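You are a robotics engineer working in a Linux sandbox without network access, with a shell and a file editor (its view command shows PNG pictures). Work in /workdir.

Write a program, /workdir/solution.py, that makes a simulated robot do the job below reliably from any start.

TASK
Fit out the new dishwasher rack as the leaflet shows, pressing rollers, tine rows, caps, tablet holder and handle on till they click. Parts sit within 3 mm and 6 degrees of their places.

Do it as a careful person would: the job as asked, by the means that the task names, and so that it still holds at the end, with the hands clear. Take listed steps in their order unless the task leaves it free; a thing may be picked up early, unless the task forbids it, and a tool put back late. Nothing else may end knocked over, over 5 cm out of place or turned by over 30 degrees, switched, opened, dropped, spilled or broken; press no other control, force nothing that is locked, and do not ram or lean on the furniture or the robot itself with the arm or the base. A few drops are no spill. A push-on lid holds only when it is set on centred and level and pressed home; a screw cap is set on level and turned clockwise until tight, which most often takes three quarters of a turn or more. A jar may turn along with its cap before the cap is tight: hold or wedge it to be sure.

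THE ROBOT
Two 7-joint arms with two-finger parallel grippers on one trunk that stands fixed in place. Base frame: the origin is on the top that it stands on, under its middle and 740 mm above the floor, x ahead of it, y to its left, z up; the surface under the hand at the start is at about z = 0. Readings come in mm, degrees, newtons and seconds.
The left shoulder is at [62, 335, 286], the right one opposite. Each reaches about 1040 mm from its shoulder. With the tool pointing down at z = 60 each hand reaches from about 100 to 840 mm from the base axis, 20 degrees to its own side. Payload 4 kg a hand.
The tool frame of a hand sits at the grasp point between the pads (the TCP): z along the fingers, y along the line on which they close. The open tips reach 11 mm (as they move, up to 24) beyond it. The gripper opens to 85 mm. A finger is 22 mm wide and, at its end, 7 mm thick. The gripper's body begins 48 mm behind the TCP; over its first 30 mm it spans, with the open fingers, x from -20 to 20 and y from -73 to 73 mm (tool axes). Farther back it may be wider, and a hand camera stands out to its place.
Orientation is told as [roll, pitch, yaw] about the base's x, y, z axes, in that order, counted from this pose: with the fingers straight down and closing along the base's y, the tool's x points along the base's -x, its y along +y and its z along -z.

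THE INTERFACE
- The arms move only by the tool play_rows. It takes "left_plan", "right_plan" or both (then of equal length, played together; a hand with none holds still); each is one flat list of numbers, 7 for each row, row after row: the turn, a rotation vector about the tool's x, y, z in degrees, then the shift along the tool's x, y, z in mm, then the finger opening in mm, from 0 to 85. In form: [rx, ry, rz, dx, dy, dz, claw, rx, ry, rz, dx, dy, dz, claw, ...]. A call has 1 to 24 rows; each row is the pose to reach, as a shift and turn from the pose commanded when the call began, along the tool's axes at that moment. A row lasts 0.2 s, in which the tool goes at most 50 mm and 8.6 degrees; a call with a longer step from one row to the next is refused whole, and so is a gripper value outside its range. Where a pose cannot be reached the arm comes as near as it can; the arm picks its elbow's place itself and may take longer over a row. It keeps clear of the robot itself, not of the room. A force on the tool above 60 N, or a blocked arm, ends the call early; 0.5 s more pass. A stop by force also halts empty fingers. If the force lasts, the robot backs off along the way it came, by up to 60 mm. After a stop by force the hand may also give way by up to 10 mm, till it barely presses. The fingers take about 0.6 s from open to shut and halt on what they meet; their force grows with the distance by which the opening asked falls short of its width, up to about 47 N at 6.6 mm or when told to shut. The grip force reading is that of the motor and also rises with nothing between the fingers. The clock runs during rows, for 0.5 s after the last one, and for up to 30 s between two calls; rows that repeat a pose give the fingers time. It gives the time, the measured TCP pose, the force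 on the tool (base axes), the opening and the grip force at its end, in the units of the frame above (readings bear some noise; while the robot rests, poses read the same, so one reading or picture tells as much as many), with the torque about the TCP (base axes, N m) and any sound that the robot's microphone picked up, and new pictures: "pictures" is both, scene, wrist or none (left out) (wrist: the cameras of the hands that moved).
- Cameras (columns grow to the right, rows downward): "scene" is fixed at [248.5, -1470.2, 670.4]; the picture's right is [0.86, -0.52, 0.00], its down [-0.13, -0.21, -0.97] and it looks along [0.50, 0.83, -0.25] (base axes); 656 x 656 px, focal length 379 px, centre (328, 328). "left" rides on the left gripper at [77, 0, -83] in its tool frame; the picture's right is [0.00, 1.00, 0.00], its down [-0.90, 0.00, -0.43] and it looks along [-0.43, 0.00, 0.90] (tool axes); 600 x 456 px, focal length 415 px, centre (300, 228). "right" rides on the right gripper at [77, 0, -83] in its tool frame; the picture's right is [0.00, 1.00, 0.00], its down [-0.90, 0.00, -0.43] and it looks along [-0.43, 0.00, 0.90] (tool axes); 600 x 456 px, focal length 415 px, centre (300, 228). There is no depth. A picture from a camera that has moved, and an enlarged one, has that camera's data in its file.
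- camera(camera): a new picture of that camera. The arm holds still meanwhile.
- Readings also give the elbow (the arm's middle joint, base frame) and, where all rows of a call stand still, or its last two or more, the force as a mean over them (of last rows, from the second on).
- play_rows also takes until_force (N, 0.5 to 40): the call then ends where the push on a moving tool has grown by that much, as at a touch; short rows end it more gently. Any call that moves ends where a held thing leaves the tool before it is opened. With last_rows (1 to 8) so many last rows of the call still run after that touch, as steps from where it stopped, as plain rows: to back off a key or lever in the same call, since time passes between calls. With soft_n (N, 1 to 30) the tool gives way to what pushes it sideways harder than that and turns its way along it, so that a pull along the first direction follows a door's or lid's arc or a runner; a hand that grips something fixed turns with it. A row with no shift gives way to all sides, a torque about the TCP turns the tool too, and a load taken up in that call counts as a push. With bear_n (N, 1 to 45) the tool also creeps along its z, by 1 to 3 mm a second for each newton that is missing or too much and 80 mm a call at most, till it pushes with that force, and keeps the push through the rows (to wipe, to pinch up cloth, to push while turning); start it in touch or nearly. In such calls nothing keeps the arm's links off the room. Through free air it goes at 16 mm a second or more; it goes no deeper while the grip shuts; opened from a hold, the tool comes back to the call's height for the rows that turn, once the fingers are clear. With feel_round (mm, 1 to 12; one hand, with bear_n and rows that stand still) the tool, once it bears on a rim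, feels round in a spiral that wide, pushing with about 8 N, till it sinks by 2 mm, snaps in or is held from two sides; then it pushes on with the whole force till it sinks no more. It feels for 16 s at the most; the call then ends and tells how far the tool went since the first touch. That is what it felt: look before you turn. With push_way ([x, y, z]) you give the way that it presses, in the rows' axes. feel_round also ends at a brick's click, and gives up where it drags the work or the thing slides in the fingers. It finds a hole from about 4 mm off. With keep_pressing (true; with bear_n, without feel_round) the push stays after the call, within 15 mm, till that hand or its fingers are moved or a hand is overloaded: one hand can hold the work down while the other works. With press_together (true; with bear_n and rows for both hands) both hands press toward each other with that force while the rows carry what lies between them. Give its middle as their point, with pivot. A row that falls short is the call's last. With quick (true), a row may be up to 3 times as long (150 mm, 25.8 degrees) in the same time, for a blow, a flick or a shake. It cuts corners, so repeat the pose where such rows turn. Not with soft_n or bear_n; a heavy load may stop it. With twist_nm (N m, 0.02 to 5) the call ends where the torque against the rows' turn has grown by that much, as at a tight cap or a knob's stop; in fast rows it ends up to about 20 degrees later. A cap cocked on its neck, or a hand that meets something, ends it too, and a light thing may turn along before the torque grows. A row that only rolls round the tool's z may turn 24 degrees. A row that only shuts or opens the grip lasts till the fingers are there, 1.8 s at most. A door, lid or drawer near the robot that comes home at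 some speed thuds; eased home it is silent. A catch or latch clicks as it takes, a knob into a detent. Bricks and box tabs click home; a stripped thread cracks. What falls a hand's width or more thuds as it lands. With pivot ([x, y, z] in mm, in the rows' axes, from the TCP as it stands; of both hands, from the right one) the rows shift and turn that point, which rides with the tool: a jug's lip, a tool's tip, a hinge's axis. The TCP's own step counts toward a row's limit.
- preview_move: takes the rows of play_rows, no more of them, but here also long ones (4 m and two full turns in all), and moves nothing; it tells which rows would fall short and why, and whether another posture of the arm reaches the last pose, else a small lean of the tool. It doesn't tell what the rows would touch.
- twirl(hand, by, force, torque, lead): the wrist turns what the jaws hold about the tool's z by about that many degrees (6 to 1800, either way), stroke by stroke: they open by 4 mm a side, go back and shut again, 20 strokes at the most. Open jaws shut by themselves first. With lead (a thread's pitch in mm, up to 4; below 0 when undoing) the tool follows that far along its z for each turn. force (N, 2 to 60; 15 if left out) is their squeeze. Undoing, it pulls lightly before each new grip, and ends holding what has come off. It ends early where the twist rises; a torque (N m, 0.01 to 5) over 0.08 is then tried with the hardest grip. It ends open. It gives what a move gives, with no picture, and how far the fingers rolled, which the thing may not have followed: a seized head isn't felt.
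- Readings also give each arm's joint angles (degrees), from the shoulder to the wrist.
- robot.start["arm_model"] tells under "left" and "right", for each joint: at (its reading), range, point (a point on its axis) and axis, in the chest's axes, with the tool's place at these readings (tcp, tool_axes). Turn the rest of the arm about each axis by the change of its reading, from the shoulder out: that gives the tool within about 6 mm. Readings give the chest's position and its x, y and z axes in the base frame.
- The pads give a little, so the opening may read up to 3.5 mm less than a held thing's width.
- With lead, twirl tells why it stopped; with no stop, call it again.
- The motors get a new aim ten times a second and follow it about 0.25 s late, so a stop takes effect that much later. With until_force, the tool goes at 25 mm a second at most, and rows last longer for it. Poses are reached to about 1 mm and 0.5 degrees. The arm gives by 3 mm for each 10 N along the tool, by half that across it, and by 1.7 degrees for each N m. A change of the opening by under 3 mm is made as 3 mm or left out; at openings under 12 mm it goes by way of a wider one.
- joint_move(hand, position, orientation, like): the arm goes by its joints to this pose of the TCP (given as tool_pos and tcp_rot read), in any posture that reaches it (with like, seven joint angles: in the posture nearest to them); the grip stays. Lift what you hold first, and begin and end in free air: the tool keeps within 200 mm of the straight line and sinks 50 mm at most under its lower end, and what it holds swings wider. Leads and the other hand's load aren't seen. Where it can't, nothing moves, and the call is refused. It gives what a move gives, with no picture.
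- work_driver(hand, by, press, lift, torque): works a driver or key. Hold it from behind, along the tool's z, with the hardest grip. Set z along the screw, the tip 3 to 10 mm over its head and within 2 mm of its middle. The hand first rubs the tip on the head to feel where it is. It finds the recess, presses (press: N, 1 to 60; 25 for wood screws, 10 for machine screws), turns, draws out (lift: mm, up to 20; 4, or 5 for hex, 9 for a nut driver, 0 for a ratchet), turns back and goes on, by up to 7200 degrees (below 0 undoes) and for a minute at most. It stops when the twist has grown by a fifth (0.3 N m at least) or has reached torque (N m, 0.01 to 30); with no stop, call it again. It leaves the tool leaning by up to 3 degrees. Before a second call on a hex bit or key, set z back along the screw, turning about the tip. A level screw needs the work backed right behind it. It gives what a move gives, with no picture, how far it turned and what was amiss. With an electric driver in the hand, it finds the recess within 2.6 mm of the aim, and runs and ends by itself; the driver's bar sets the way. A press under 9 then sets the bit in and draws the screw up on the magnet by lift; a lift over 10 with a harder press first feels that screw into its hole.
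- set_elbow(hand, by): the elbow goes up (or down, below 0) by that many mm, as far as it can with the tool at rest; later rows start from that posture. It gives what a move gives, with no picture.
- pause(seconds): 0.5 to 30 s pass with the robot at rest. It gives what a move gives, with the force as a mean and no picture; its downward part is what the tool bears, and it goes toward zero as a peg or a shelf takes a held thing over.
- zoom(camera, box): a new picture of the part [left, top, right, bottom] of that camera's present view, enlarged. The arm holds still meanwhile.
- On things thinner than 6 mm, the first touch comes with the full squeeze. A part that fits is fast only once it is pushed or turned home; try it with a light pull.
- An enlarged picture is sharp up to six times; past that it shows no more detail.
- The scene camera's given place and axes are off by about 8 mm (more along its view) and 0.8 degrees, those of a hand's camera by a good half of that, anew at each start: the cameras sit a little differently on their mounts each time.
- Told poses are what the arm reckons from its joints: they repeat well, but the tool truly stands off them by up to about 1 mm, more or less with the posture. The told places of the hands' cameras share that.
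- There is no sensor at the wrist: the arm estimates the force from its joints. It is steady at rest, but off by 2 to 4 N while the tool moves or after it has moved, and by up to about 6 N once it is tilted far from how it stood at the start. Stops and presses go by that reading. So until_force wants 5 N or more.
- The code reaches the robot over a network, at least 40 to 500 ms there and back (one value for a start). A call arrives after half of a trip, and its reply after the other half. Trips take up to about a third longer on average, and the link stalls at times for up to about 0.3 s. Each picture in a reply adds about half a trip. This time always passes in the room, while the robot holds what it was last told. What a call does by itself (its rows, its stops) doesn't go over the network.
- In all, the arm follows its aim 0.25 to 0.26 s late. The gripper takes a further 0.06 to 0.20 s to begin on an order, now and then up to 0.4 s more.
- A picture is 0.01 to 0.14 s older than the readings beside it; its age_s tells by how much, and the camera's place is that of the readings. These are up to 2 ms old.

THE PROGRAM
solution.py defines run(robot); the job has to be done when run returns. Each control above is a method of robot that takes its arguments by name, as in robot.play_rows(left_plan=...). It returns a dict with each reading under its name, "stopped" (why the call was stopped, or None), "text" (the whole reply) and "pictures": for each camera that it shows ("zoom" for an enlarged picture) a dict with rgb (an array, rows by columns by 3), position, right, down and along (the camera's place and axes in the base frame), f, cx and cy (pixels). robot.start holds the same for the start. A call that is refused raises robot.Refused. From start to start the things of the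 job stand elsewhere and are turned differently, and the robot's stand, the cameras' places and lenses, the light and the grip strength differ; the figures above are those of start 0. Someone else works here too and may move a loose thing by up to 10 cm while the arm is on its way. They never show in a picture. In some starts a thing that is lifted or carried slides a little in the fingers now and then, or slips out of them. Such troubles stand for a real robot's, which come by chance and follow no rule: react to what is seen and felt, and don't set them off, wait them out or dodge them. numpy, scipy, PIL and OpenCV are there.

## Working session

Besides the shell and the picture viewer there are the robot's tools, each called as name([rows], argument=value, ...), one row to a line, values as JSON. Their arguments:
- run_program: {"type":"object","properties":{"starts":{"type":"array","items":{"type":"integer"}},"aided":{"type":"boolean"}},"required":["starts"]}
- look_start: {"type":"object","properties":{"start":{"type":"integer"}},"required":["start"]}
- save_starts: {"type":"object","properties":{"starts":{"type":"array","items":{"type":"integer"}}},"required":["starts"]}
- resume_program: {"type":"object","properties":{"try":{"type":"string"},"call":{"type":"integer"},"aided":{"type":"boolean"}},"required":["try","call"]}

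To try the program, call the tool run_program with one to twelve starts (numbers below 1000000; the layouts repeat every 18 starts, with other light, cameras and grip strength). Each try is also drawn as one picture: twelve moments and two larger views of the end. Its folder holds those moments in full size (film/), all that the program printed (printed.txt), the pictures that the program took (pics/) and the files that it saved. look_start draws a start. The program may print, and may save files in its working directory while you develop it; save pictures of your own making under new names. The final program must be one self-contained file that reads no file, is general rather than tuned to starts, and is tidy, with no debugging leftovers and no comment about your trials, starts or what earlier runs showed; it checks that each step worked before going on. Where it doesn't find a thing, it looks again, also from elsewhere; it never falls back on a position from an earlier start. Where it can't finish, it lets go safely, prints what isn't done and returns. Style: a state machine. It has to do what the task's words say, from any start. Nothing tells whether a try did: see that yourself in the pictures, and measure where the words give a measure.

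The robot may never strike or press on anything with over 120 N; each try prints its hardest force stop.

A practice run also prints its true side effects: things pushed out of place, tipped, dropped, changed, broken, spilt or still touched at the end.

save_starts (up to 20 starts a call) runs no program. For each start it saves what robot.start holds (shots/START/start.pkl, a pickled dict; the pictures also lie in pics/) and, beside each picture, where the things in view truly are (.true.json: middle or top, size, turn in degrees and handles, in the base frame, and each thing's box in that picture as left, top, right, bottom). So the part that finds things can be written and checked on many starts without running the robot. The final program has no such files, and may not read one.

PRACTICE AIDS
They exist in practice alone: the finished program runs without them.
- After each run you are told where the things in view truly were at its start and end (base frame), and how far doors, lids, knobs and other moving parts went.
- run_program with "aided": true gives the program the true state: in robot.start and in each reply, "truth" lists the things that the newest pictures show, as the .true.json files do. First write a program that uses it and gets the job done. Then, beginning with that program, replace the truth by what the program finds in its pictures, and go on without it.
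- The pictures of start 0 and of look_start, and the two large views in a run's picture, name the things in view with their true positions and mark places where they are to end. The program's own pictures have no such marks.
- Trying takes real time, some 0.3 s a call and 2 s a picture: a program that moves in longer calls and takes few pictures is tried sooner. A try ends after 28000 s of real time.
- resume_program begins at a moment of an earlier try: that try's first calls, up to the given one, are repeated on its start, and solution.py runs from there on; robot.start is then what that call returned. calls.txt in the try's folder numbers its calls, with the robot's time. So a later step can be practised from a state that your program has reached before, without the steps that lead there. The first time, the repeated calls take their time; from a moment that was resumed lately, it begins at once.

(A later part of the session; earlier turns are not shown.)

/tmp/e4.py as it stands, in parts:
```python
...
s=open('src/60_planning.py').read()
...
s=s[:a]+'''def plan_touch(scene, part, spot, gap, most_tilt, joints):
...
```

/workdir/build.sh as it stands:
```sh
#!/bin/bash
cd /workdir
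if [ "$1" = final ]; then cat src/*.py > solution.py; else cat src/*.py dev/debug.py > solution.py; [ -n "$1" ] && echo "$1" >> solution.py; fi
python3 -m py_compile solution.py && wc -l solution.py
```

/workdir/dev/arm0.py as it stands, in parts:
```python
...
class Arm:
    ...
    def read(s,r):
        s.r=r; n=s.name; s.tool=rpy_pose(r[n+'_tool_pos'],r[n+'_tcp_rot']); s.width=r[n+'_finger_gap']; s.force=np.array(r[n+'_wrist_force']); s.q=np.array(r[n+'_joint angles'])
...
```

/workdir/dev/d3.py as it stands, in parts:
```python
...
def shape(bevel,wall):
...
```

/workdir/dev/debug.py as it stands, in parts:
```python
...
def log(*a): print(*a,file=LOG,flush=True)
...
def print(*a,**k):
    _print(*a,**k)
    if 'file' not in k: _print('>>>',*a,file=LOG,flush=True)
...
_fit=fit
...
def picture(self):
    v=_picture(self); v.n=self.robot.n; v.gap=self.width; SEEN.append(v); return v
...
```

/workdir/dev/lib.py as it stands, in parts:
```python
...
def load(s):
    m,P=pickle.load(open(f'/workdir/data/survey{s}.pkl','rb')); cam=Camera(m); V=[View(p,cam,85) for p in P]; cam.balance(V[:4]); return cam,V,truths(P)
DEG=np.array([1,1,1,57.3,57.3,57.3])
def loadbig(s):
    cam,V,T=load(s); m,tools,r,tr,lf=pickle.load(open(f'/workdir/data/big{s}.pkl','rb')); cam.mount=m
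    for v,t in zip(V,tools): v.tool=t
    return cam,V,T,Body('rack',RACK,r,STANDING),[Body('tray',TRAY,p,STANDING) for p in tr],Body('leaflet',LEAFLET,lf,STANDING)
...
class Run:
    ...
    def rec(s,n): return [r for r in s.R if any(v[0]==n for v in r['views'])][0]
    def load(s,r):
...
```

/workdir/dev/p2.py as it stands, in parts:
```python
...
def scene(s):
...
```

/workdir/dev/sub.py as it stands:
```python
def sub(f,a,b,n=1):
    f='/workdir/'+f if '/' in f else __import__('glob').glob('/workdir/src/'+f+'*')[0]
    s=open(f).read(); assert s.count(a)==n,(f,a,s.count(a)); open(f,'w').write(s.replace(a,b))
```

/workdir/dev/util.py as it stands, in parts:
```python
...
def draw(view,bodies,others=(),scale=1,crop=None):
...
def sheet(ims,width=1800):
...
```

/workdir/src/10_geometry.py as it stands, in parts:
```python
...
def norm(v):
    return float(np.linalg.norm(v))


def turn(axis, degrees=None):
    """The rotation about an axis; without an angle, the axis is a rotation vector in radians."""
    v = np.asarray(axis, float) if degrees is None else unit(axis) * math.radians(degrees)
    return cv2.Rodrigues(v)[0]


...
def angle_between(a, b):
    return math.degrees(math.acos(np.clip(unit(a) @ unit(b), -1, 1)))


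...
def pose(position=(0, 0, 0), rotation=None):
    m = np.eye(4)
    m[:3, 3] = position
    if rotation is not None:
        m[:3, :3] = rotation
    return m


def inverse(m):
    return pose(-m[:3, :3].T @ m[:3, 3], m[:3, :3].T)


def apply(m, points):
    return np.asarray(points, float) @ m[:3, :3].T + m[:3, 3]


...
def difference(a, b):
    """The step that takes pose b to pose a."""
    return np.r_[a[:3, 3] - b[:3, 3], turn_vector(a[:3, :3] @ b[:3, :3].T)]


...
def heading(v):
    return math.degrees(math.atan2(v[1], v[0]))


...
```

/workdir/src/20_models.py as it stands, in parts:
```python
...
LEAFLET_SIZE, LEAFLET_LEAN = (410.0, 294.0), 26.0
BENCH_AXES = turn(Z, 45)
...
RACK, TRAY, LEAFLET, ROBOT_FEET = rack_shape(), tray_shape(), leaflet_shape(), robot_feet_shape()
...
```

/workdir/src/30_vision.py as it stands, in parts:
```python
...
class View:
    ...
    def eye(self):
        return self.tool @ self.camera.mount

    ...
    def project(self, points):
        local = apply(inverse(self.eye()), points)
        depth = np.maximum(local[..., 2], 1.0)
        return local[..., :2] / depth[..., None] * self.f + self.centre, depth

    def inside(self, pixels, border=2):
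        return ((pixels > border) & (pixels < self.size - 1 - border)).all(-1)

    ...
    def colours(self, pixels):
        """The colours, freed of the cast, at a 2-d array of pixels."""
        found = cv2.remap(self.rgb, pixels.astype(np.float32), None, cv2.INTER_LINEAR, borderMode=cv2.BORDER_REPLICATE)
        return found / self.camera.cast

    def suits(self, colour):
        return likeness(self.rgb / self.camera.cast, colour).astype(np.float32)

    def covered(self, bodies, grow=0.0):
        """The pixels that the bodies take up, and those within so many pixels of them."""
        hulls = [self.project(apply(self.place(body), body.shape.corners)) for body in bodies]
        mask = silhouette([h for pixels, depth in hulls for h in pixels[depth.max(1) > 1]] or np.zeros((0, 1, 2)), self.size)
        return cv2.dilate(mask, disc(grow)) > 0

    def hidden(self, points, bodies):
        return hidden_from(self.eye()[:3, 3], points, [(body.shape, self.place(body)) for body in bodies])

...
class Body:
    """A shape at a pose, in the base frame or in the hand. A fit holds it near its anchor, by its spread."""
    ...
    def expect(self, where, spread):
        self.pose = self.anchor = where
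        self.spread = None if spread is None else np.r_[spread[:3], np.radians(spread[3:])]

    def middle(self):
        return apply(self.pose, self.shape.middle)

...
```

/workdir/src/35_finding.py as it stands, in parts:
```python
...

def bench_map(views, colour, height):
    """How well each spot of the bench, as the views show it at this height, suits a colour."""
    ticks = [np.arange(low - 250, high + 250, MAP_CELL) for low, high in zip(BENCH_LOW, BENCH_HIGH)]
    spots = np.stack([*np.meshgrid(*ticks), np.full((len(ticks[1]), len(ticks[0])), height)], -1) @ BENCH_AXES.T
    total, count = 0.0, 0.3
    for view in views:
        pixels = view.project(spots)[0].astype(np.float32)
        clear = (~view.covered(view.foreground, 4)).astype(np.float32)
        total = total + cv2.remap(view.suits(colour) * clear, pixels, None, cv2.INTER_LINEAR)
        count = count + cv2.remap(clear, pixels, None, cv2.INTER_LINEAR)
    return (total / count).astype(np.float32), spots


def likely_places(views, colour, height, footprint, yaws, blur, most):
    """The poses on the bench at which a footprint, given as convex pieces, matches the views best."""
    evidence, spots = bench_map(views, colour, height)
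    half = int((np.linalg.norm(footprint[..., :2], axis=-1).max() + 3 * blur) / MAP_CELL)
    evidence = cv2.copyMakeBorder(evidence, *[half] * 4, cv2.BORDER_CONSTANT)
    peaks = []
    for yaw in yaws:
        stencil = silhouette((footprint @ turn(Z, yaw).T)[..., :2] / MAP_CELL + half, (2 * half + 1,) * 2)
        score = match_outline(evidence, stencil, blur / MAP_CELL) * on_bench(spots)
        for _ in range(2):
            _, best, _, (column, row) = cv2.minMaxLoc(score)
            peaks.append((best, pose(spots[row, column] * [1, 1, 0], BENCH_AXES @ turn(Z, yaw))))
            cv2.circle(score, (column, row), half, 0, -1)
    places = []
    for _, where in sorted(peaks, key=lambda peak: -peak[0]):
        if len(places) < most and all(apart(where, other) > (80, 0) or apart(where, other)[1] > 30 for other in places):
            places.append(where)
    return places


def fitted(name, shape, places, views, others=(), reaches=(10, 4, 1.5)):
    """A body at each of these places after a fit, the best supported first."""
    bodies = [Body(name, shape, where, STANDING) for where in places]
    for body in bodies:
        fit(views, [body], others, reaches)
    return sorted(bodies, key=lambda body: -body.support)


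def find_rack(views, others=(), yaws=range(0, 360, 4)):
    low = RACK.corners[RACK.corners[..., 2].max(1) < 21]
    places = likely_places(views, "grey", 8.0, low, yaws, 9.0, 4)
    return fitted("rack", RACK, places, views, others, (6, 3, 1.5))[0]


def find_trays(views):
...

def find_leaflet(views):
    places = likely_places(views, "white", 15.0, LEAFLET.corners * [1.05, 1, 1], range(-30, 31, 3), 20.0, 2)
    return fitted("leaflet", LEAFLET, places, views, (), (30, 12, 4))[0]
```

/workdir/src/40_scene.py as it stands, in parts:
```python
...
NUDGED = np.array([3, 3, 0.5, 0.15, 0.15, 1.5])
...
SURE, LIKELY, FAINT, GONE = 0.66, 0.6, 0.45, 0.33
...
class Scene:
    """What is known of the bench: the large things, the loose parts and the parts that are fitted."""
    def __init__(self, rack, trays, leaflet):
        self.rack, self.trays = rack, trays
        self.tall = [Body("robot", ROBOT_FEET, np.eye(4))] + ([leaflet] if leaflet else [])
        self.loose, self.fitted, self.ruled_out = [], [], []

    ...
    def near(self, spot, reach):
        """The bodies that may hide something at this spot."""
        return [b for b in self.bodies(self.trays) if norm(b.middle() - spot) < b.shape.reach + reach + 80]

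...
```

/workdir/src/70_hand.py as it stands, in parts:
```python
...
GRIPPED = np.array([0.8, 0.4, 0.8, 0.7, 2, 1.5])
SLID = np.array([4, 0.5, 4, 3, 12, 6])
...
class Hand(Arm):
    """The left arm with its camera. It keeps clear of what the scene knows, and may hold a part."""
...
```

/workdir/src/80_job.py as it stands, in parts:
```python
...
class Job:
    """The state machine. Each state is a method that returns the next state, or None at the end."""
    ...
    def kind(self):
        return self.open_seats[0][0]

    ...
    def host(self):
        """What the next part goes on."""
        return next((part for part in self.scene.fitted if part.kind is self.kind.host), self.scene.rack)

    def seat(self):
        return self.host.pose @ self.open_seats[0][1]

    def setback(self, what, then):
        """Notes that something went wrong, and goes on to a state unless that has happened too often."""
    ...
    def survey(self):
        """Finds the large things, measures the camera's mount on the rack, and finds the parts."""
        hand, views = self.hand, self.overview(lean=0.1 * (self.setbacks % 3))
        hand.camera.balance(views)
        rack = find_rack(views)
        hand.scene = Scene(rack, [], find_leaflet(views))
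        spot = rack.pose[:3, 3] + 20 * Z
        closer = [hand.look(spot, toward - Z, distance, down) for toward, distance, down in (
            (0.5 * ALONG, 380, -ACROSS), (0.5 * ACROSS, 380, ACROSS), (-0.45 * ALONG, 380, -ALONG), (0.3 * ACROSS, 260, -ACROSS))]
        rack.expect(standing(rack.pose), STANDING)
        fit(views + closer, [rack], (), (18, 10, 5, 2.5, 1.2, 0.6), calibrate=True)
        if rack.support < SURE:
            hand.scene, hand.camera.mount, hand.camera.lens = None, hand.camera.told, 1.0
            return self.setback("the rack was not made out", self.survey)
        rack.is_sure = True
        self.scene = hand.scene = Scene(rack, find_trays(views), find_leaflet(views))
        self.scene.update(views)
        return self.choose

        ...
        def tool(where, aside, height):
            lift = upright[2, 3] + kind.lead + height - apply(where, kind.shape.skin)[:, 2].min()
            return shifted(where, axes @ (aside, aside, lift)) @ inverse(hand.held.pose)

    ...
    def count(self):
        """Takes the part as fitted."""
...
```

View /tmp/s.png

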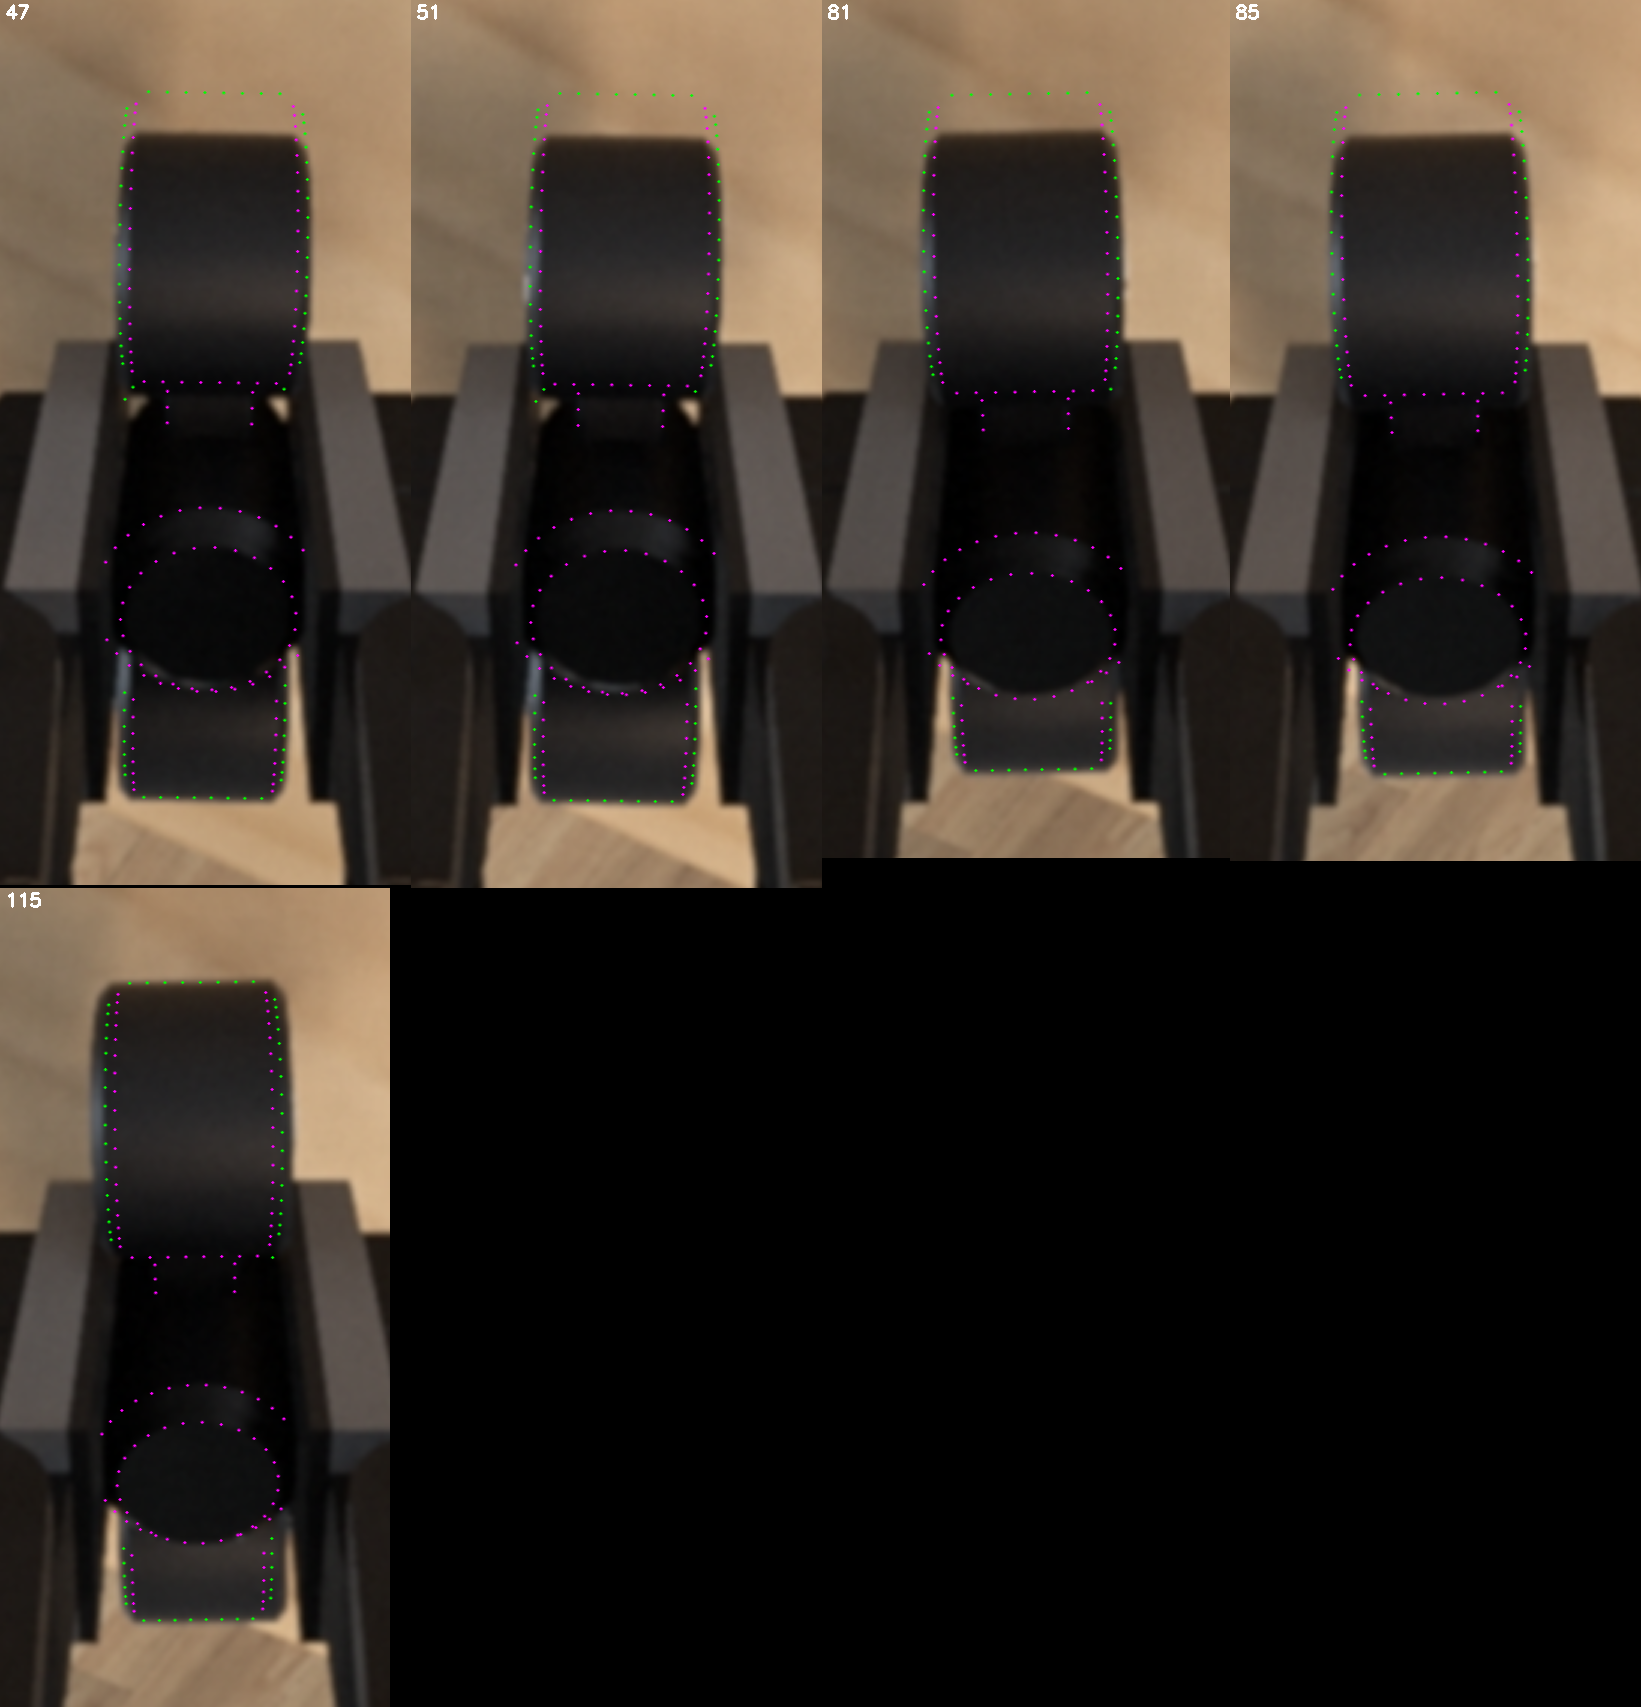

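```bash
cd /workdir && cat dev/util.py | head -50; cat > dev/l1.py <<'EOF'
exec(open('/workdir/dev/lib.py').read())
np.set_printoptions(precision=1,suppress=True,linewidth=200)
run=Run(sys.argv[1]); V,S,_,_=run.load(run.R[0])
lf=S.tall[-1]; print(lf.pose[:3,3],heading(lf.pose[:3,0]),lf.middle())
places = likely_places(V[:4], "white", 15.0, LEAFLET.corners * [1.05, 1, 1], range(-30, 31, 3), 20.0, 4)
for p in places: print('cand',p[:3,3],heading(p[:3,0]))
cv2.imwrite('/tmp/s.png',sheet([cv2.resize(draw(v,[lf]),(600,456)) for v in V],1800))
EOF
python3 dev/l1.py 037_start105
```

```text
import pickle, glob, sys, json, time
np.set_printoptions(precision=2,suppress=True,linewidth=170)
def draw(view,bodies,others=(),scale=1,crop=None):
    im=np.clip(view.rgb,0,255).astype(np.uint8)[...,::-1].copy()
    im=cv2.resize(im,None,fx=scale,fy=scale,interpolation=cv2.INTER_CUBIC)
    for b in bodies:
        o=Outline(view,b,[*bodies,*others,*view.foreground],1)
        for p,ou in zip(o.pixels,o.outer):
            cv2.circle(im,tuple(int(v) for v in np.round(((p+.5)*scale-.5)*16)),14,(0,255,0) if ou else (255,0,255),-1,cv2.LINE_AA,4)
    if crop is not None: im=im[crop[1]*scale:crop[3]*scale,crop[0]*scale:crop[2]*scale]
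    return im
def around(view,b,scale=1,m=25,others=()):
    px,_=view.project(apply(view.place(b),b.shape.skin)); lo=np.maximum(px.min(0)-m,0).astype(int); hi=(px.max(0)+m).astype(int)
    return draw(view,[b],others,scale,(*lo,*hi))
def sheet(ims,width=1800):
    rows=[];row=[];w=0
    for i in ims:
        if i.size==0: continue
        if w+i.shape[1]>width and row: rows.append(row);row=[];w=0
        row.append(i);w+=i.shape[1]
    rows.append(row)
    W=max(sum(i.shape[1] for i in r) for r in rows); out=[]
    for r in rows:
        H=max(i.shape[0] for i in r); a=np.zeros((H,W,3),np.uint8);x=0
        for i in r: a[:i.shape[0],x:x+i.shape[1]]=i;x+=i.shape[1]
        out.append(a)
    return np.vstack(out)
def rpy_pose(p,rpy): return pose(p,Rotation.from_euler('xyz',rpy,degrees=True).as_matrix()@np.diag([-1.,1,-1]))
[507.5 256.5  -0.4] 52.23395792789638 [455.9 296.  131.5]
cand [344.7 475.5   0. ] 45.0
cand [509.1 240.4   0. ] 57.0
cand [445.5 155.6   0. ] 54.0
cand [123.7 254.6   0. ] 45.0
```

View /tmp/s.png

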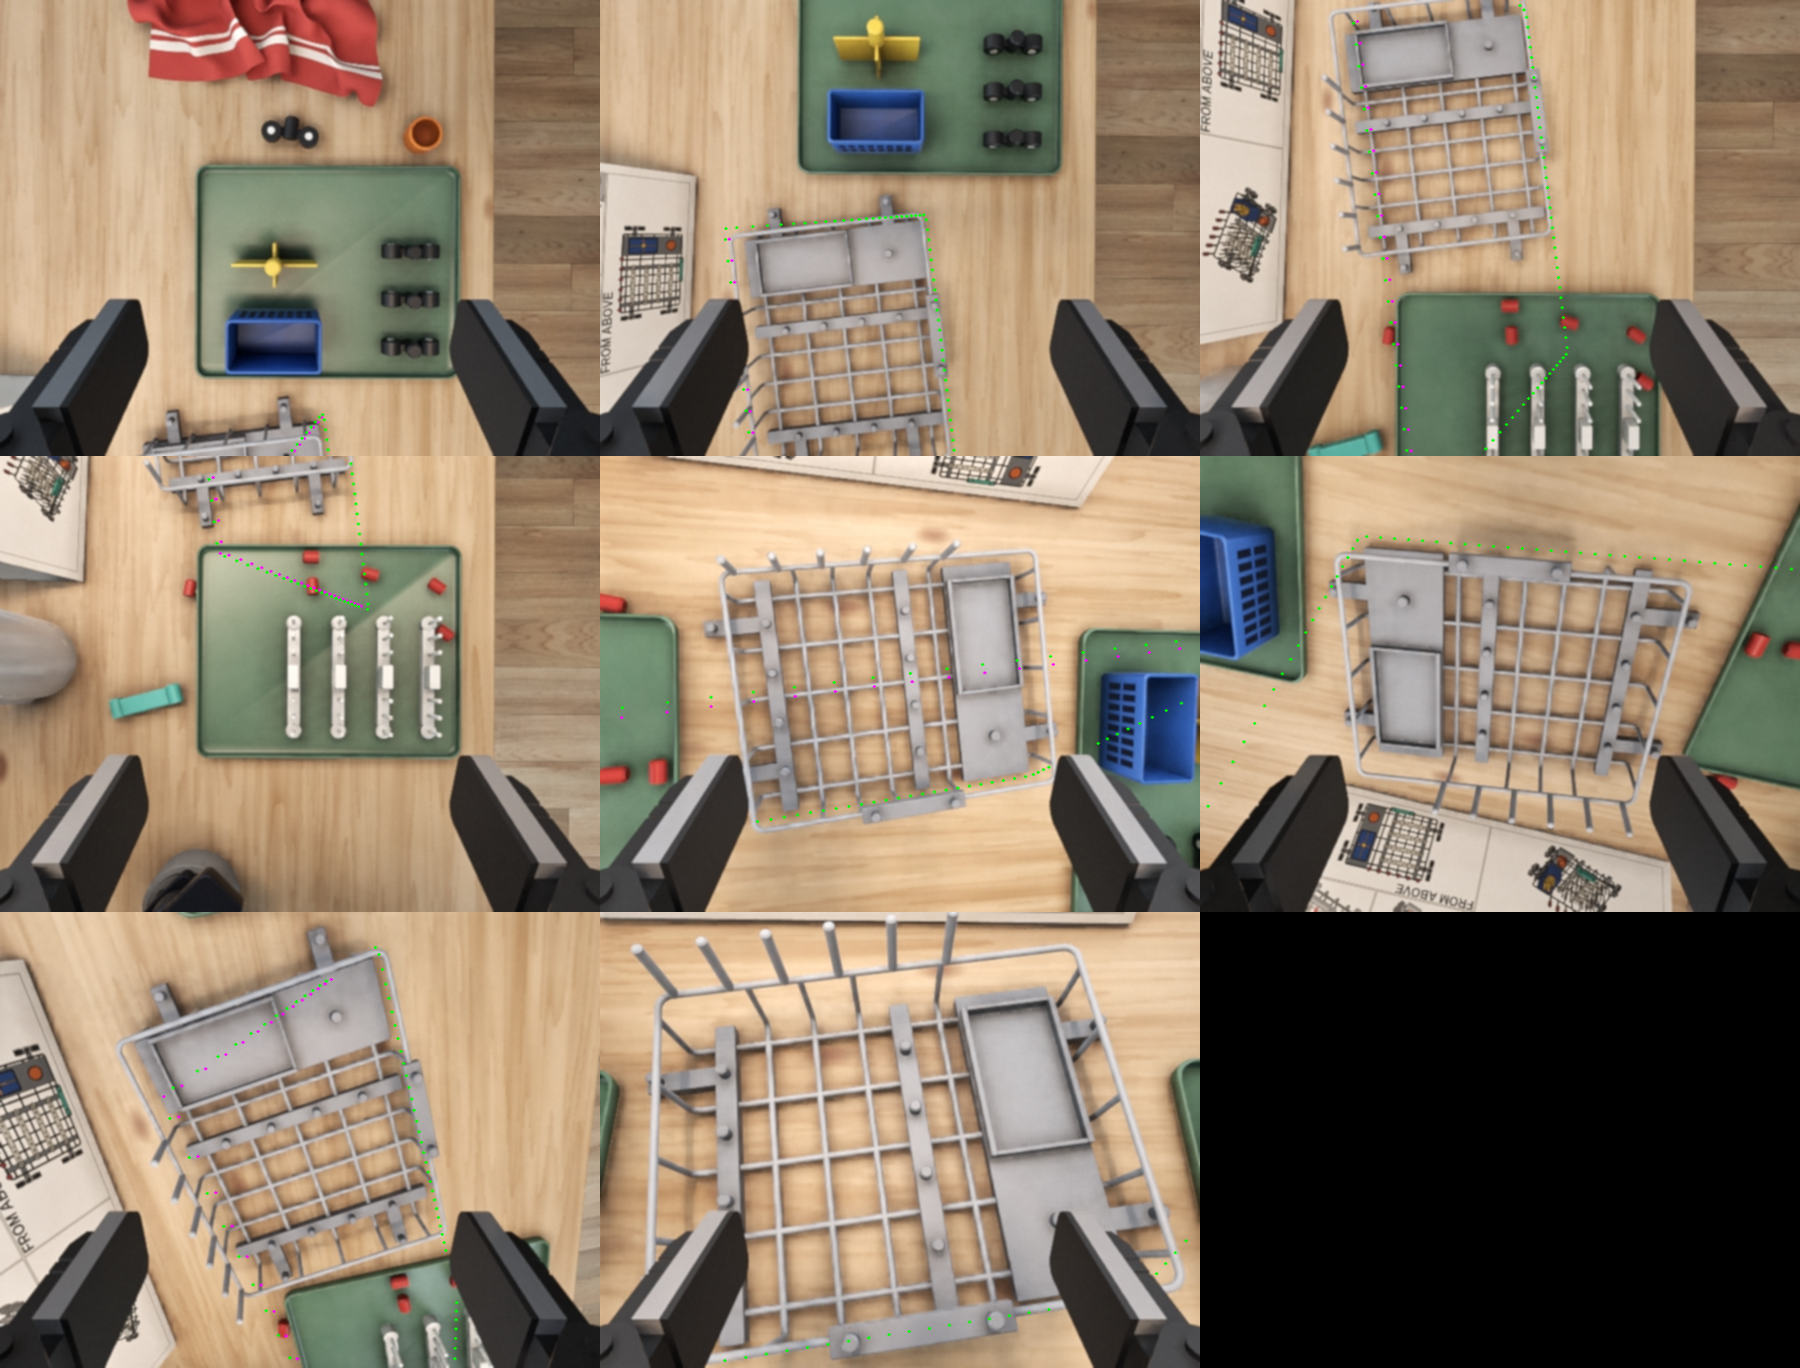

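```bash
cd /workdir && for f in runs/0[23]*/log.txt; do s=$(grep -m1 -o "('flet', [0-9.]*)" $f | grep -o "[0-9.]*)"); t=$(grep -m1 "   cam" $f | grep -o "('tray', [0-9.]*)\|('rack', [0-9.]*)" | grep -o "0\.[0-9]*" | tr '\n' '/'); echo "$(echo $f | sed 's/.*start//; s/\/.*//'):$s$t"; done | sort -n -u -t: -k1,1 | tr '\n' ' '; echo; ls data shots | head -70 | tr '\n' ' '; cat > dev/l2.py <<'EOF'
exec(open('/workdir/dev/lib.py').read())
np.set_printoptions(precision=2,suppress=True,linewidth=200)
def sets():
    for f in sorted(_g.glob('/workdir/data/survey*.pkl')):
        s=int(f.split('survey')[1][:-4]); cam,V,T,r,tr,lf=loadbig(s); yield s,V,lf.pose
    run=Run('037_start105'); V,S,_,_=run.load(run.R[0]); yield 105,V,pose((344.7,475.5,0),turn(Z,45))
for s,V,p in sets():
    ax=turn(X,-LEAFLET_LEAN); g=np.array([(x,0,z) for x in range(-190,191,5) for z in range(10,200,5)])@ax.T
    w=np.array([(x,y,0) for x in range(-190,191,5) for y in range(-40,-10,5)])
    out=[]
    for pts in (g,w):
        c=[]
        for v in V[:4]:
            px=v.project(apply(p,pts))[0]; ok=v.inside(px)&~v.hidden(apply(p,pts),v.foreground)
            if ok.any(): c.append(v.colours(px[None,ok])[0])
        c=np.vstack(c); c=c[c.mean(1)>np.median(c.mean(1))*.9]; l=np.log(c+8)
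        out+=[np.percentile(l[:,0]-l[:,1],[15,50,85]),np.percentile(l[:,1]-l[:,2],[15,50,85]),int(np.median(c.mean(1)))]
    print(s,*out)
EOF
python3 dev/l2.py
```

```text
0:0.86)0.94/0.89/0.87/ 1:0.9)0.95/0.97/0.9/ 2:0.84)0.91/0.87/0.81/ 3:0.86)0.95/0.91/0.87/ 4:0.91)0.93/0.92/0.84/ 5:0.88)0.93/0.9/0.89/ 6:0.87)0.94/0.97/0.86/ 7:0.86)0.93/0.94/0.88/ 8:0.86)0.93/0.95/0.83/ 9:0.88)0.94/0.97/0.86/ 10:0.89)0.96/0.94/0.9/ 11:0.86)0.93/0.93/0.91/ 12:0.89)0.93/0.94/0.85/ 13:0.85)0.93/0.93/0.81/ 14:0.87)0.93/0.97/0.81/ 16:0.87)0.94/0.9/0.9/ 19:0.89)0.95/0.96/0.88/ 22:0.9)0.93/0.89/0.88/ 26:0.88)0.93/0.88/0.87/ 28:0.89)0.95/0.91/0.9/ 29:0.87)0.93/0.95/0.9/ 32:0.87)0.93/0.96/0.86/ 33:0.87)0.93/0.97/0.84/ 35:0.86)0.93/0.92/0.85/ 36:0.25)0.94/0.94/0.85/ 38:0.88)0.95/0.94/0.87/ 39:0.86)0.94/0.93/0.88/ 41:0.89)0.94/0.94/0.89/ 42:0.86)0.93/0.9/0.88/ 43:0.85)0.78/0.9/0.82/ 45:0.89)0.95/0.96/0.88/ 48:0.88)0.95/0.88/0.88/ 49:0.86)0.93/0.95/0.86/ 52:0.71)0.92/0.91/0.85/ 55:0.89)0.96/0.92/0.91/ 58:0.9)0.95/0.91/0.87/ 60:0.89)0.93/0.87/0.84/ 61:0.87)0.93/0.89/0.83/ 62:0.88)0.95/0.97/0.88/ 105:0.25)0.94/0.96/0.79/ 
data: big0.pkl big1.pkl big10.pkl big11.pkl big12.pkl big13.pkl big14.pkl big15.pkl big16.pkl big17.pkl big2.pkl big3.pkl big4.pkl big5.pkl big6.pkl big7.pkl big8.pkl big9.pkl parts0.pkl parts1.pkl parts10.pkl parts11.pkl parts12.pkl parts13.pkl parts14.pkl parts15.pkl parts16.pkl parts17.pkl parts2.pkl parts3.pkl parts4.pkl parts5.pkl parts6.pkl parts7.pkl parts8.pkl parts9.pkl survey0.pkl survey1.pkl survey10.pkl survey11.pkl survey12.pkl survey13.pkl survey14.pkl survey15.pkl survey16.pkl survey17.pkl survey2.pkl survey3.pkl survey4.pkl survey5.pkl survey6.pkl survey7.pkl survey8.pkl survey9.pkl  shots: 0 1 10 11 12 13 14 15 16 17 2 3 4 0 [0.03 0.04 0.05] [0.04 0.05 0.06] 192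 [0.1  0.16 0.18] [0.1  0.21 0.23] 153
1 [0.03 0.03 0.04] [0.02 0.03 0.04] 188 [0.13 0.14 0.16] [0.18 0.2  0.21] 158
10 [0.04 0.05 0.05] [0.04 0.05 0.06] 193 [0.12 0.13 0.14] [0.15 0.17 0.18] 183
11 [0.01 0.02 0.03] [0.02 0.02 0.03] 184 [0.12 0.13 0.14] [0.17 0.18 0.2 ] 155
12 [0.01 0.02 0.04] [-0.    0.01  0.02] 168 [0.13 0.15 0.17] [0.18 0.2  0.21] 129
13 [0.03 0.03 0.04] [0.03 0.04 0.05] 187 [0.11 0.12 0.13] [0.15 0.16 0.18] 171
14 [0.04 0.04 0.05] [0.04 0.04 0.05] 207 [0.11 0.12 0.14] [0.12 0.16 0.18] 185
15 [0.03 0.04 0.05] [0.03 0.04 0.05] 220 [0.12 0.15 0.16] [0.17 0.2  0.22] 185
16 [0.01 0.02 0.02] [0.01 0.01 0.02] 196 [0.13 0.14 0.15] [0.17 0.19 0.21] 158
17 [0.03 0.03 0.04] [0.03 0.04 0.04] 199 [0.11 0.12 0.13] [0.14 0.16 0.17] 184
2 [0.03 0.03 0.04] [0.01 0.01 0.02] 203 [0.13 0.14 0.16] [0.17 0.19 0.2 ] 169
3 [0.03 0.03 0.04] [0.03 0.04 0.04] 205 [0.12 0.13 0.14] [0.16 0.18 0.19] 175
4 [0.02 0.03 0.04] [0.03 0.04 0.04] 183 [0.12 0.15 0.16] [0.17 0.2  0.22] 148
5 [0.03 0.04 0.04] [0.03 0.04 0.05] 196 [0.11 0.13 0.15] [0.15 0.17 0.19] 175
6 [0.03 0.03 0.04] [0.03 0.04 0.04] 176 [0.14 0.15 0.16] [0.19 0.21 0.22] 147
7 [0.03 0.04 0.04] [0.03 0.04 0.05] 181 [0.08 0.12 0.13] [0.1  0.16 0.17] 160
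8 [0.03 0.04 0.04] [0.04 0.04 0.05] 194 [0.11 0.12 0.14] [0.15 0.17 0.19] 177
9 [0.04 0.04 0.05] [0.05 0.05 0.06] 207 [0.13 0.14 0.16] [0.18 0.19 0.21] 182
105 [0.04 0.05 0.15] [0.04 0.05 0.2 ] 195 [0.09 0.12 0.13] [0.11 0.17 0.18] 190
```

```bash
cd /workdir && cat > dev/l3.py <<'EOF'
exec(open('/workdir/dev/lib.py').read())
np.set_printoptions(precision=1,suppress=True,linewidth=200)
def sets():
    run=Run('037_start105'); V,S,_,_=run.load(run.R[0]); yield 105,V,loadbig(15)[-1].pose,S.rack
    for s in range(18):
        cam,V,T,r,tr,lf=loadbig(s); yield s,V,lf.pose,r
def err(a,p): return (difference(inverse(p)@a,np.eye(4))*DEG)[[0,1,5]]
if __name__=='__main__' and len(sys.argv)==1:
  for s,V,p,r in sets():
    places = likely_places(V[:4], "white", 15.0, LEAFLET.corners * [1.05, 1, 1], range(-30, 31, 3), 20.0, 2)
    b=fitted('l',LEAFLET,places[:1],V[:4],(),(30,12,4))[0]
    print(s,'true',(p[:3,3]@BENCH_AXES)[:2],'%.0f'%heading(p[:3,0]),'cand',err(places[0],p),'fit',err(b.pose,p),'%.2f'%b.support,b.seen)
EOF
python3 dev/l3.py; python3 - <<'EOF'
import pickle,glob,numpy as np
for f in sorted(glob.glob('/workdir/runs/03*_start36/rec.pkl'))+sorted(glob.glob('/workdir/runs/03*_start52/rec.pkl')):
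    p=pickle.load(open(f,'rb'))[0]['big'][-1][1]; print(f,p[:2,3].round(),np.degrees(np.arctan2(p[1,0],p[0,0])).round(1))
for s in (0,16):
    p=pickle.load(open(f'/workdir/data/big{s}.pkl','rb'))[-1]; print(p[:2,3].round(),np.degrees(np.arctan2(p[1,0],p[0,0])).round(1))
EOF
```

```text
105 true [582.7 131.8] 43 cand [ -1.3 -39.4   2.1] fit [ -8.  -43.8  -3.8] 0.24 85
0 true [605.4 108.7] 44 cand [-5.3 -6.2  0.5] fit [-0.  0.  0.] 0.86 84
1 true [593.7  86.5] 35 cand [-2.9 -4.6  1.1] fit [-0.   0.1  0.1] 0.90 95
2 true [610.3  87.8] 46 cand [-2.8 -2.8 -0.6] fit [ 0.4 -0.1  0. ] 0.85 85
3 true [592.3 139.9] 60 cand [ 6.8 -4.3 -0.2] fit [10.3 -0.  -0.1] 0.87 87
4 true [577.3 135.7] 42 cand [ -0.2 -38.3   3.2] fit [-4.6 -7.5  3.6] 0.38 77
5 true [600.4 126.8] 47 cand [ -6.4 -26.6  -2. ] fit [0.  0.1 0. ] 0.88 82
6 true [604.3 109.5] 47 cand [ -7.2 -14.3  -1.7] fit [0.3 0.1 0. ] 0.88 80
7 true [580.7 111.2] 46 cand [ -6.  -13.6  -1.3] fit [0.2 0.2 0. ] 0.85 86
8 true [595.3 119.7] 44 cand [  7.5 -22.1   0.9] fit [0.  0.2 0. ] 0.90 88
9 true [594.5 142.9] 45 cand [-4.5 -5.4  0.2] fit [-0.2  0.1 -0. ] 0.89 84
10 true [591.   80.8] 47 cand [-1.1 -3.2  1.2] fit [ 0.3 -0.1  0. ] 0.89 85
11 true [600.8  97. ] 46 cand [-5.8 -1.8 -1.1] fit [0.5 1.3 0. ] 0.84 85
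12 true [585.5 131.9] 44 cand [ -5.  -29.5   1. ] fit [-0.1  0.   0. ] 0.90 89
13 true [595.   82.8] 57 cand [-3.5 -4.7  0.4] fit [ 0.3 -0.  -0. ] 0.85 93
14 true [601.7 110.7] 48 cand [-4.5 -5.5 -0. ] fit [0.3 0.1 0. ] 0.86 75
15 true [582.7 131.8] 43 cand [ -4.1 -32.    2.1] fit [-0.   0.1  0. ] 0.86 84
16 true [613.6 118.4] 48 cand [ -9.8 -20.4  -3.2] fit [0.2 0.  0.1] 0.88 78
17 true [586.2  97.5] 52 cand [-4.2 -4.5 -0.7] fit [ 0.2 -0.  -0. ] 0.84 84
/workdir/runs/032_start36/rec.pkl [372. 468.] 39.3
/workdir/runs/033_start36/rec.pkl [351. 505.] 44.6
/workdir/runs/034_start36/rec.pkl [351. 505.] 44.6
/workdir/runs/035_start36/rec.pkl [351. 505.] 44.6
/workdir/runs/032_start52/rec.pkl [349. 515.] 48.3
/workdir/runs/033_start52/rec.pkl [351. 518.] 48.3
/workdir/runs/034_start52/rec.pkl [351. 518.] 48.3
/workdir/runs/035_start52/rec.pkl [351. 518.] 48.3
[351. 505.] 44.5
[350. 518.] 48.2
```

```bash
cd /workdir && cat > /tmp/e.py <<'EOF'
exec(open('dev/sub.py').read())
sub('35','''def bench_map(views, colour, height):
    """How well each spot of the bench, as the views show it at this height, suits a colour."""''','''def bench_map(views, colour, height, others):
    """How well each spot of the bench, as the views show it at this height, suits a colour; other things do not count."""''')
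sub('35','''view.suits(colour) * clear, pixels''','''view.suits(colour) * clear * ~view.covered(others, 4), pixels''')
sub('35','''def likely_places(views, colour, height, footprint, yaws, blur, most):''','''def likely_places(views, colour, height, footprint, yaws, blur, most, others=()):''')
sub('35','''bench_map(views, colour, height)
    half''','''bench_map(views, colour, height, others)
    half''')
sub('35','''def find_leaflet(views):
    places = likely_places(views, "white", 15.0, LEAFLET.corners * [1.05, 1, 1], range(-30, 31, 3), 20.0, 2)
    return fitted("leaflet", LEAFLET, places, views, (), (30, 12, 4))[0]''','''def find_leaflet(views, rack):
    """The views show little more than its foot, so the map places it only roughly."""
    places = likely_places(views, "white", 15.0, LEAFLET.corners * [1.05, 1, 1], range(-30, 31, 3), 20.0, 2, [rack])
    places = [where @ pose(back * Y) for where in places for back in (0, 20, 40)]
    return fitted("leaflet", LEAFLET, places, views, [rack], (25, 12, 4))[0]''')
sub('80','''        hand.scene = Scene(rack, [], find_leaflet(views))
''','''        leaflet = find_leaflet(views, rack)
        if leaflet.support < GONE:
            return self.setback("the leaflet was not made out", self.survey)
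        hand.scene = Scene(rack, [], leaflet)
''')
sub('80','''        if rack.support < SURE:
            hand.scene, hand.camera.mount, hand.camera.lens = None, hand.camera.told, 1.0
            return self.setback("the rack was not made out", self.survey)
''','''        leaflet = find_leaflet(views, rack)
        if rack.support < SURE or leaflet.support < FAINT:
            hand.scene, hand.camera.mount, hand.camera.lens = None, hand.camera.told, 1.0
            return self.setback("the rack or the leaflet was not made out", self.survey)
''')
sub('80','''Scene(rack, find_trays(views), find_leaflet(views))''','''Scene(rack, find_trays(views), leaflet)''')
sub('40','''[Body("robot", ROBOT_FEET, np.eye(4))] + ([leaflet] if leaflet else [])''','''[Body("robot", ROBOT_FEET, np.eye(4)), leaflet]''')
EOF
python3 /tmp/e.py; cat > dev/l4.py <<'EOF'
import sys; sys.argv.append('x')
exec(open('/workdir/dev/l3.py').read())
for s,V,p,r in sets():
    t=time.time(); b=find_leaflet(V[:4],r); t=time.time()-t
    c=V[0].camera; c.mount=c.told; c.lens=1
    for v in V: v.tool=v.told
    r2=find_rack(V[:4]); u=find_leaflet(V[:4],r2)
    print(s,'cal',err(b.pose,p),'%.2f'%b.support,b.seen,'uncal',err(u.pose,p),'%.2f'%u.support,'rack %.2f'%r2.support,'%.1fs'%t,flush=True)
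EOF
python3 dev/l4.py; grep -h -B3 "above 60\|over 60\|60 N" runs/0[23]*/log.txt | cut -c1-160 | head -30
```

```text
105 cal [ 0.2 -1.2  0.1] 0.86 78 uncal [ 3.5  2.6 -0.1] 0.84 rack 0.93 0.9s
0 cal [ 0. -0.  0.] 0.87 85 uncal [-3.5  2.4 -0.2] 0.86 rack 0.87 1.1s
1 cal [-0.   0.1  0.1] 0.90 94 uncal [-0.8  3.5  0.7] 0.73 rack 0.80 1.1s
2 cal [ 0.4 -0.1  0. ] 0.85 85 uncal [ 2.5  5.5 -0. ] 0.80 rack 0.90 1.1s
3 cal [10.4 -0.1 -0.1] 0.87 87 uncal [13.4 -6.7 -0.1] 0.86 rack 0.94 0.9s
4 cal [-0.1  0.2  0. ] 0.90 77 uncal [4.8 3.7 0.1] 0.86 rack 0.88 0.9s
5 cal [0.  0.1 0. ] 0.88 83 uncal [ 2.4 -0.2 -0.2] 0.83 rack 0.63 0.7s
6 cal [0.3 0.1 0. ] 0.88 80 uncal [2.7 2.5 0. ] 0.83 rack 0.90 0.8s
7 cal [0.2 0.2 0. ] 0.86 83 uncal [-3.5  3.7  0.2] 0.87 rack 0.77 0.8s
8 cal [0.  0.2 0. ] 0.90 88 uncal [ 3.5 -1.5 -0.1] 0.83 rack 0.53 0.9s
9 cal [-0.2  0.1 -0. ] 0.89 84 uncal [-0.4 -0.5 -0. ] 0.90 rack 0.93 0.9s
10 cal [ 0.2 -0.   0. ] 0.89 85 uncal [3.  2.7 0.4] 0.84 rack 0.85 1.1s
11 cal [0.5 1.2 0. ] 0.84 85 uncal [ 5.7 -2.4  0.1] 0.82 rack 0.75 0.9s
12 cal [-0.1  0.   0. ] 0.90 89 uncal [-6.9 -3.2  0. ] 0.90 rack 0.91 0.8s
13 cal [ 0.2 -0.  -0. ] 0.85 93 uncal [-4.2  1.   0. ] 0.83 rack 0.90 0.7s
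14 cal [0.3 0.1 0. ] 0.86 75 uncal [6.8 5.3 0.2] 0.76 rack 0.92 0.7s
15 cal [-0.   0.1  0. ] 0.86 84 uncal [-2.4  0.2  0.2] 0.84 rack 0.84 0.8s
16 cal [0.2 0.1 0.1] 0.88 78 uncal [2.5 2.2 0.1] 0.83 rack 0.93 1.0s
17 cal [ 0.2 -0.  -0. ] 0.85 84 uncal [-2.2 -4.   0.1] 0.84 rack 0.87 0.7s
```

```bash
cd /workdir && cat >> dev/debug.py <<'EOF'
TRACK=0
_ease=Job.ease_in
def ease_in(self):
    if not TRACK: return _ease(self)
    h=self.hand; _move=h.move; r0=self.scene.rack.pose.copy()
    def move(*a,**k):
        ok=_move(*a,**k); v=h.picture(); S=self.scene
        r=Body('rack',RACK,ease_in.last,NUDGED); _fit([v],[r],[*S.tall,*S.loose,*S.fitted],(4,1.5,.6)); ease_in.last=r.pose
        b=copy.copy(h.held); b.expect(b.pose,GRIPPED); v.foreground[1]=b; _fit([v],[b],S.near(h.tool[:3,3],0),(2,.6))
        rel=inverse(r.pose@self.open_seats[0][1] if not self.kind.host else r.pose@self.host.seat@self.open_seats[0][1])@h.tool@b.pose
        log('   track rack',(difference(inverse(r0)@r.pose,np.eye(4))*DEG)[[0,1,5]],'part in seat',rel[:3,3],rel[2,:2]*57.3,'slip',difference(b.pose,h.held.pose)*DEG,'tool err',(r0[:3,:3].T@(h.tool@h.held.pose-a[-1]@h.held.pose)[:3,3]))
        return ok
    ease_in.last=r0; h.move=move
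    try: return _ease(self)
    finally: del h.move
Job.ease_in=ease_in
_has_slid=Hand.has_slid
def has_slid(self,view,hold):
    before=self.held.anchor; r=_has_slid(self,view,hold); T=self.robot.truth
    if T:
        T=T['things'] if isinstance(T,dict) else T; m=self.held.shape.middle
        a,b=apply(self.tool@before,m),apply(self.tool@self.held.pose,m); t=min(T,key=lambda t:norm(b-t['centre']))
        if r or norm(b-t['centre'])>2.5: log('   SLID' if r else '   MISSED',t['name'],'before',a-t['centre'],'after',b-t['centre'],'tilt',t['tilt'],'mine %.0f'%angle_between((self.tool@self.held.pose)[:3,2],Z))
    return r
Hand.has_slid=has_slid
EOF
./build.sh "ONLY=[BASKET];TRACK=1"
```

```text
2371 solution.py
```

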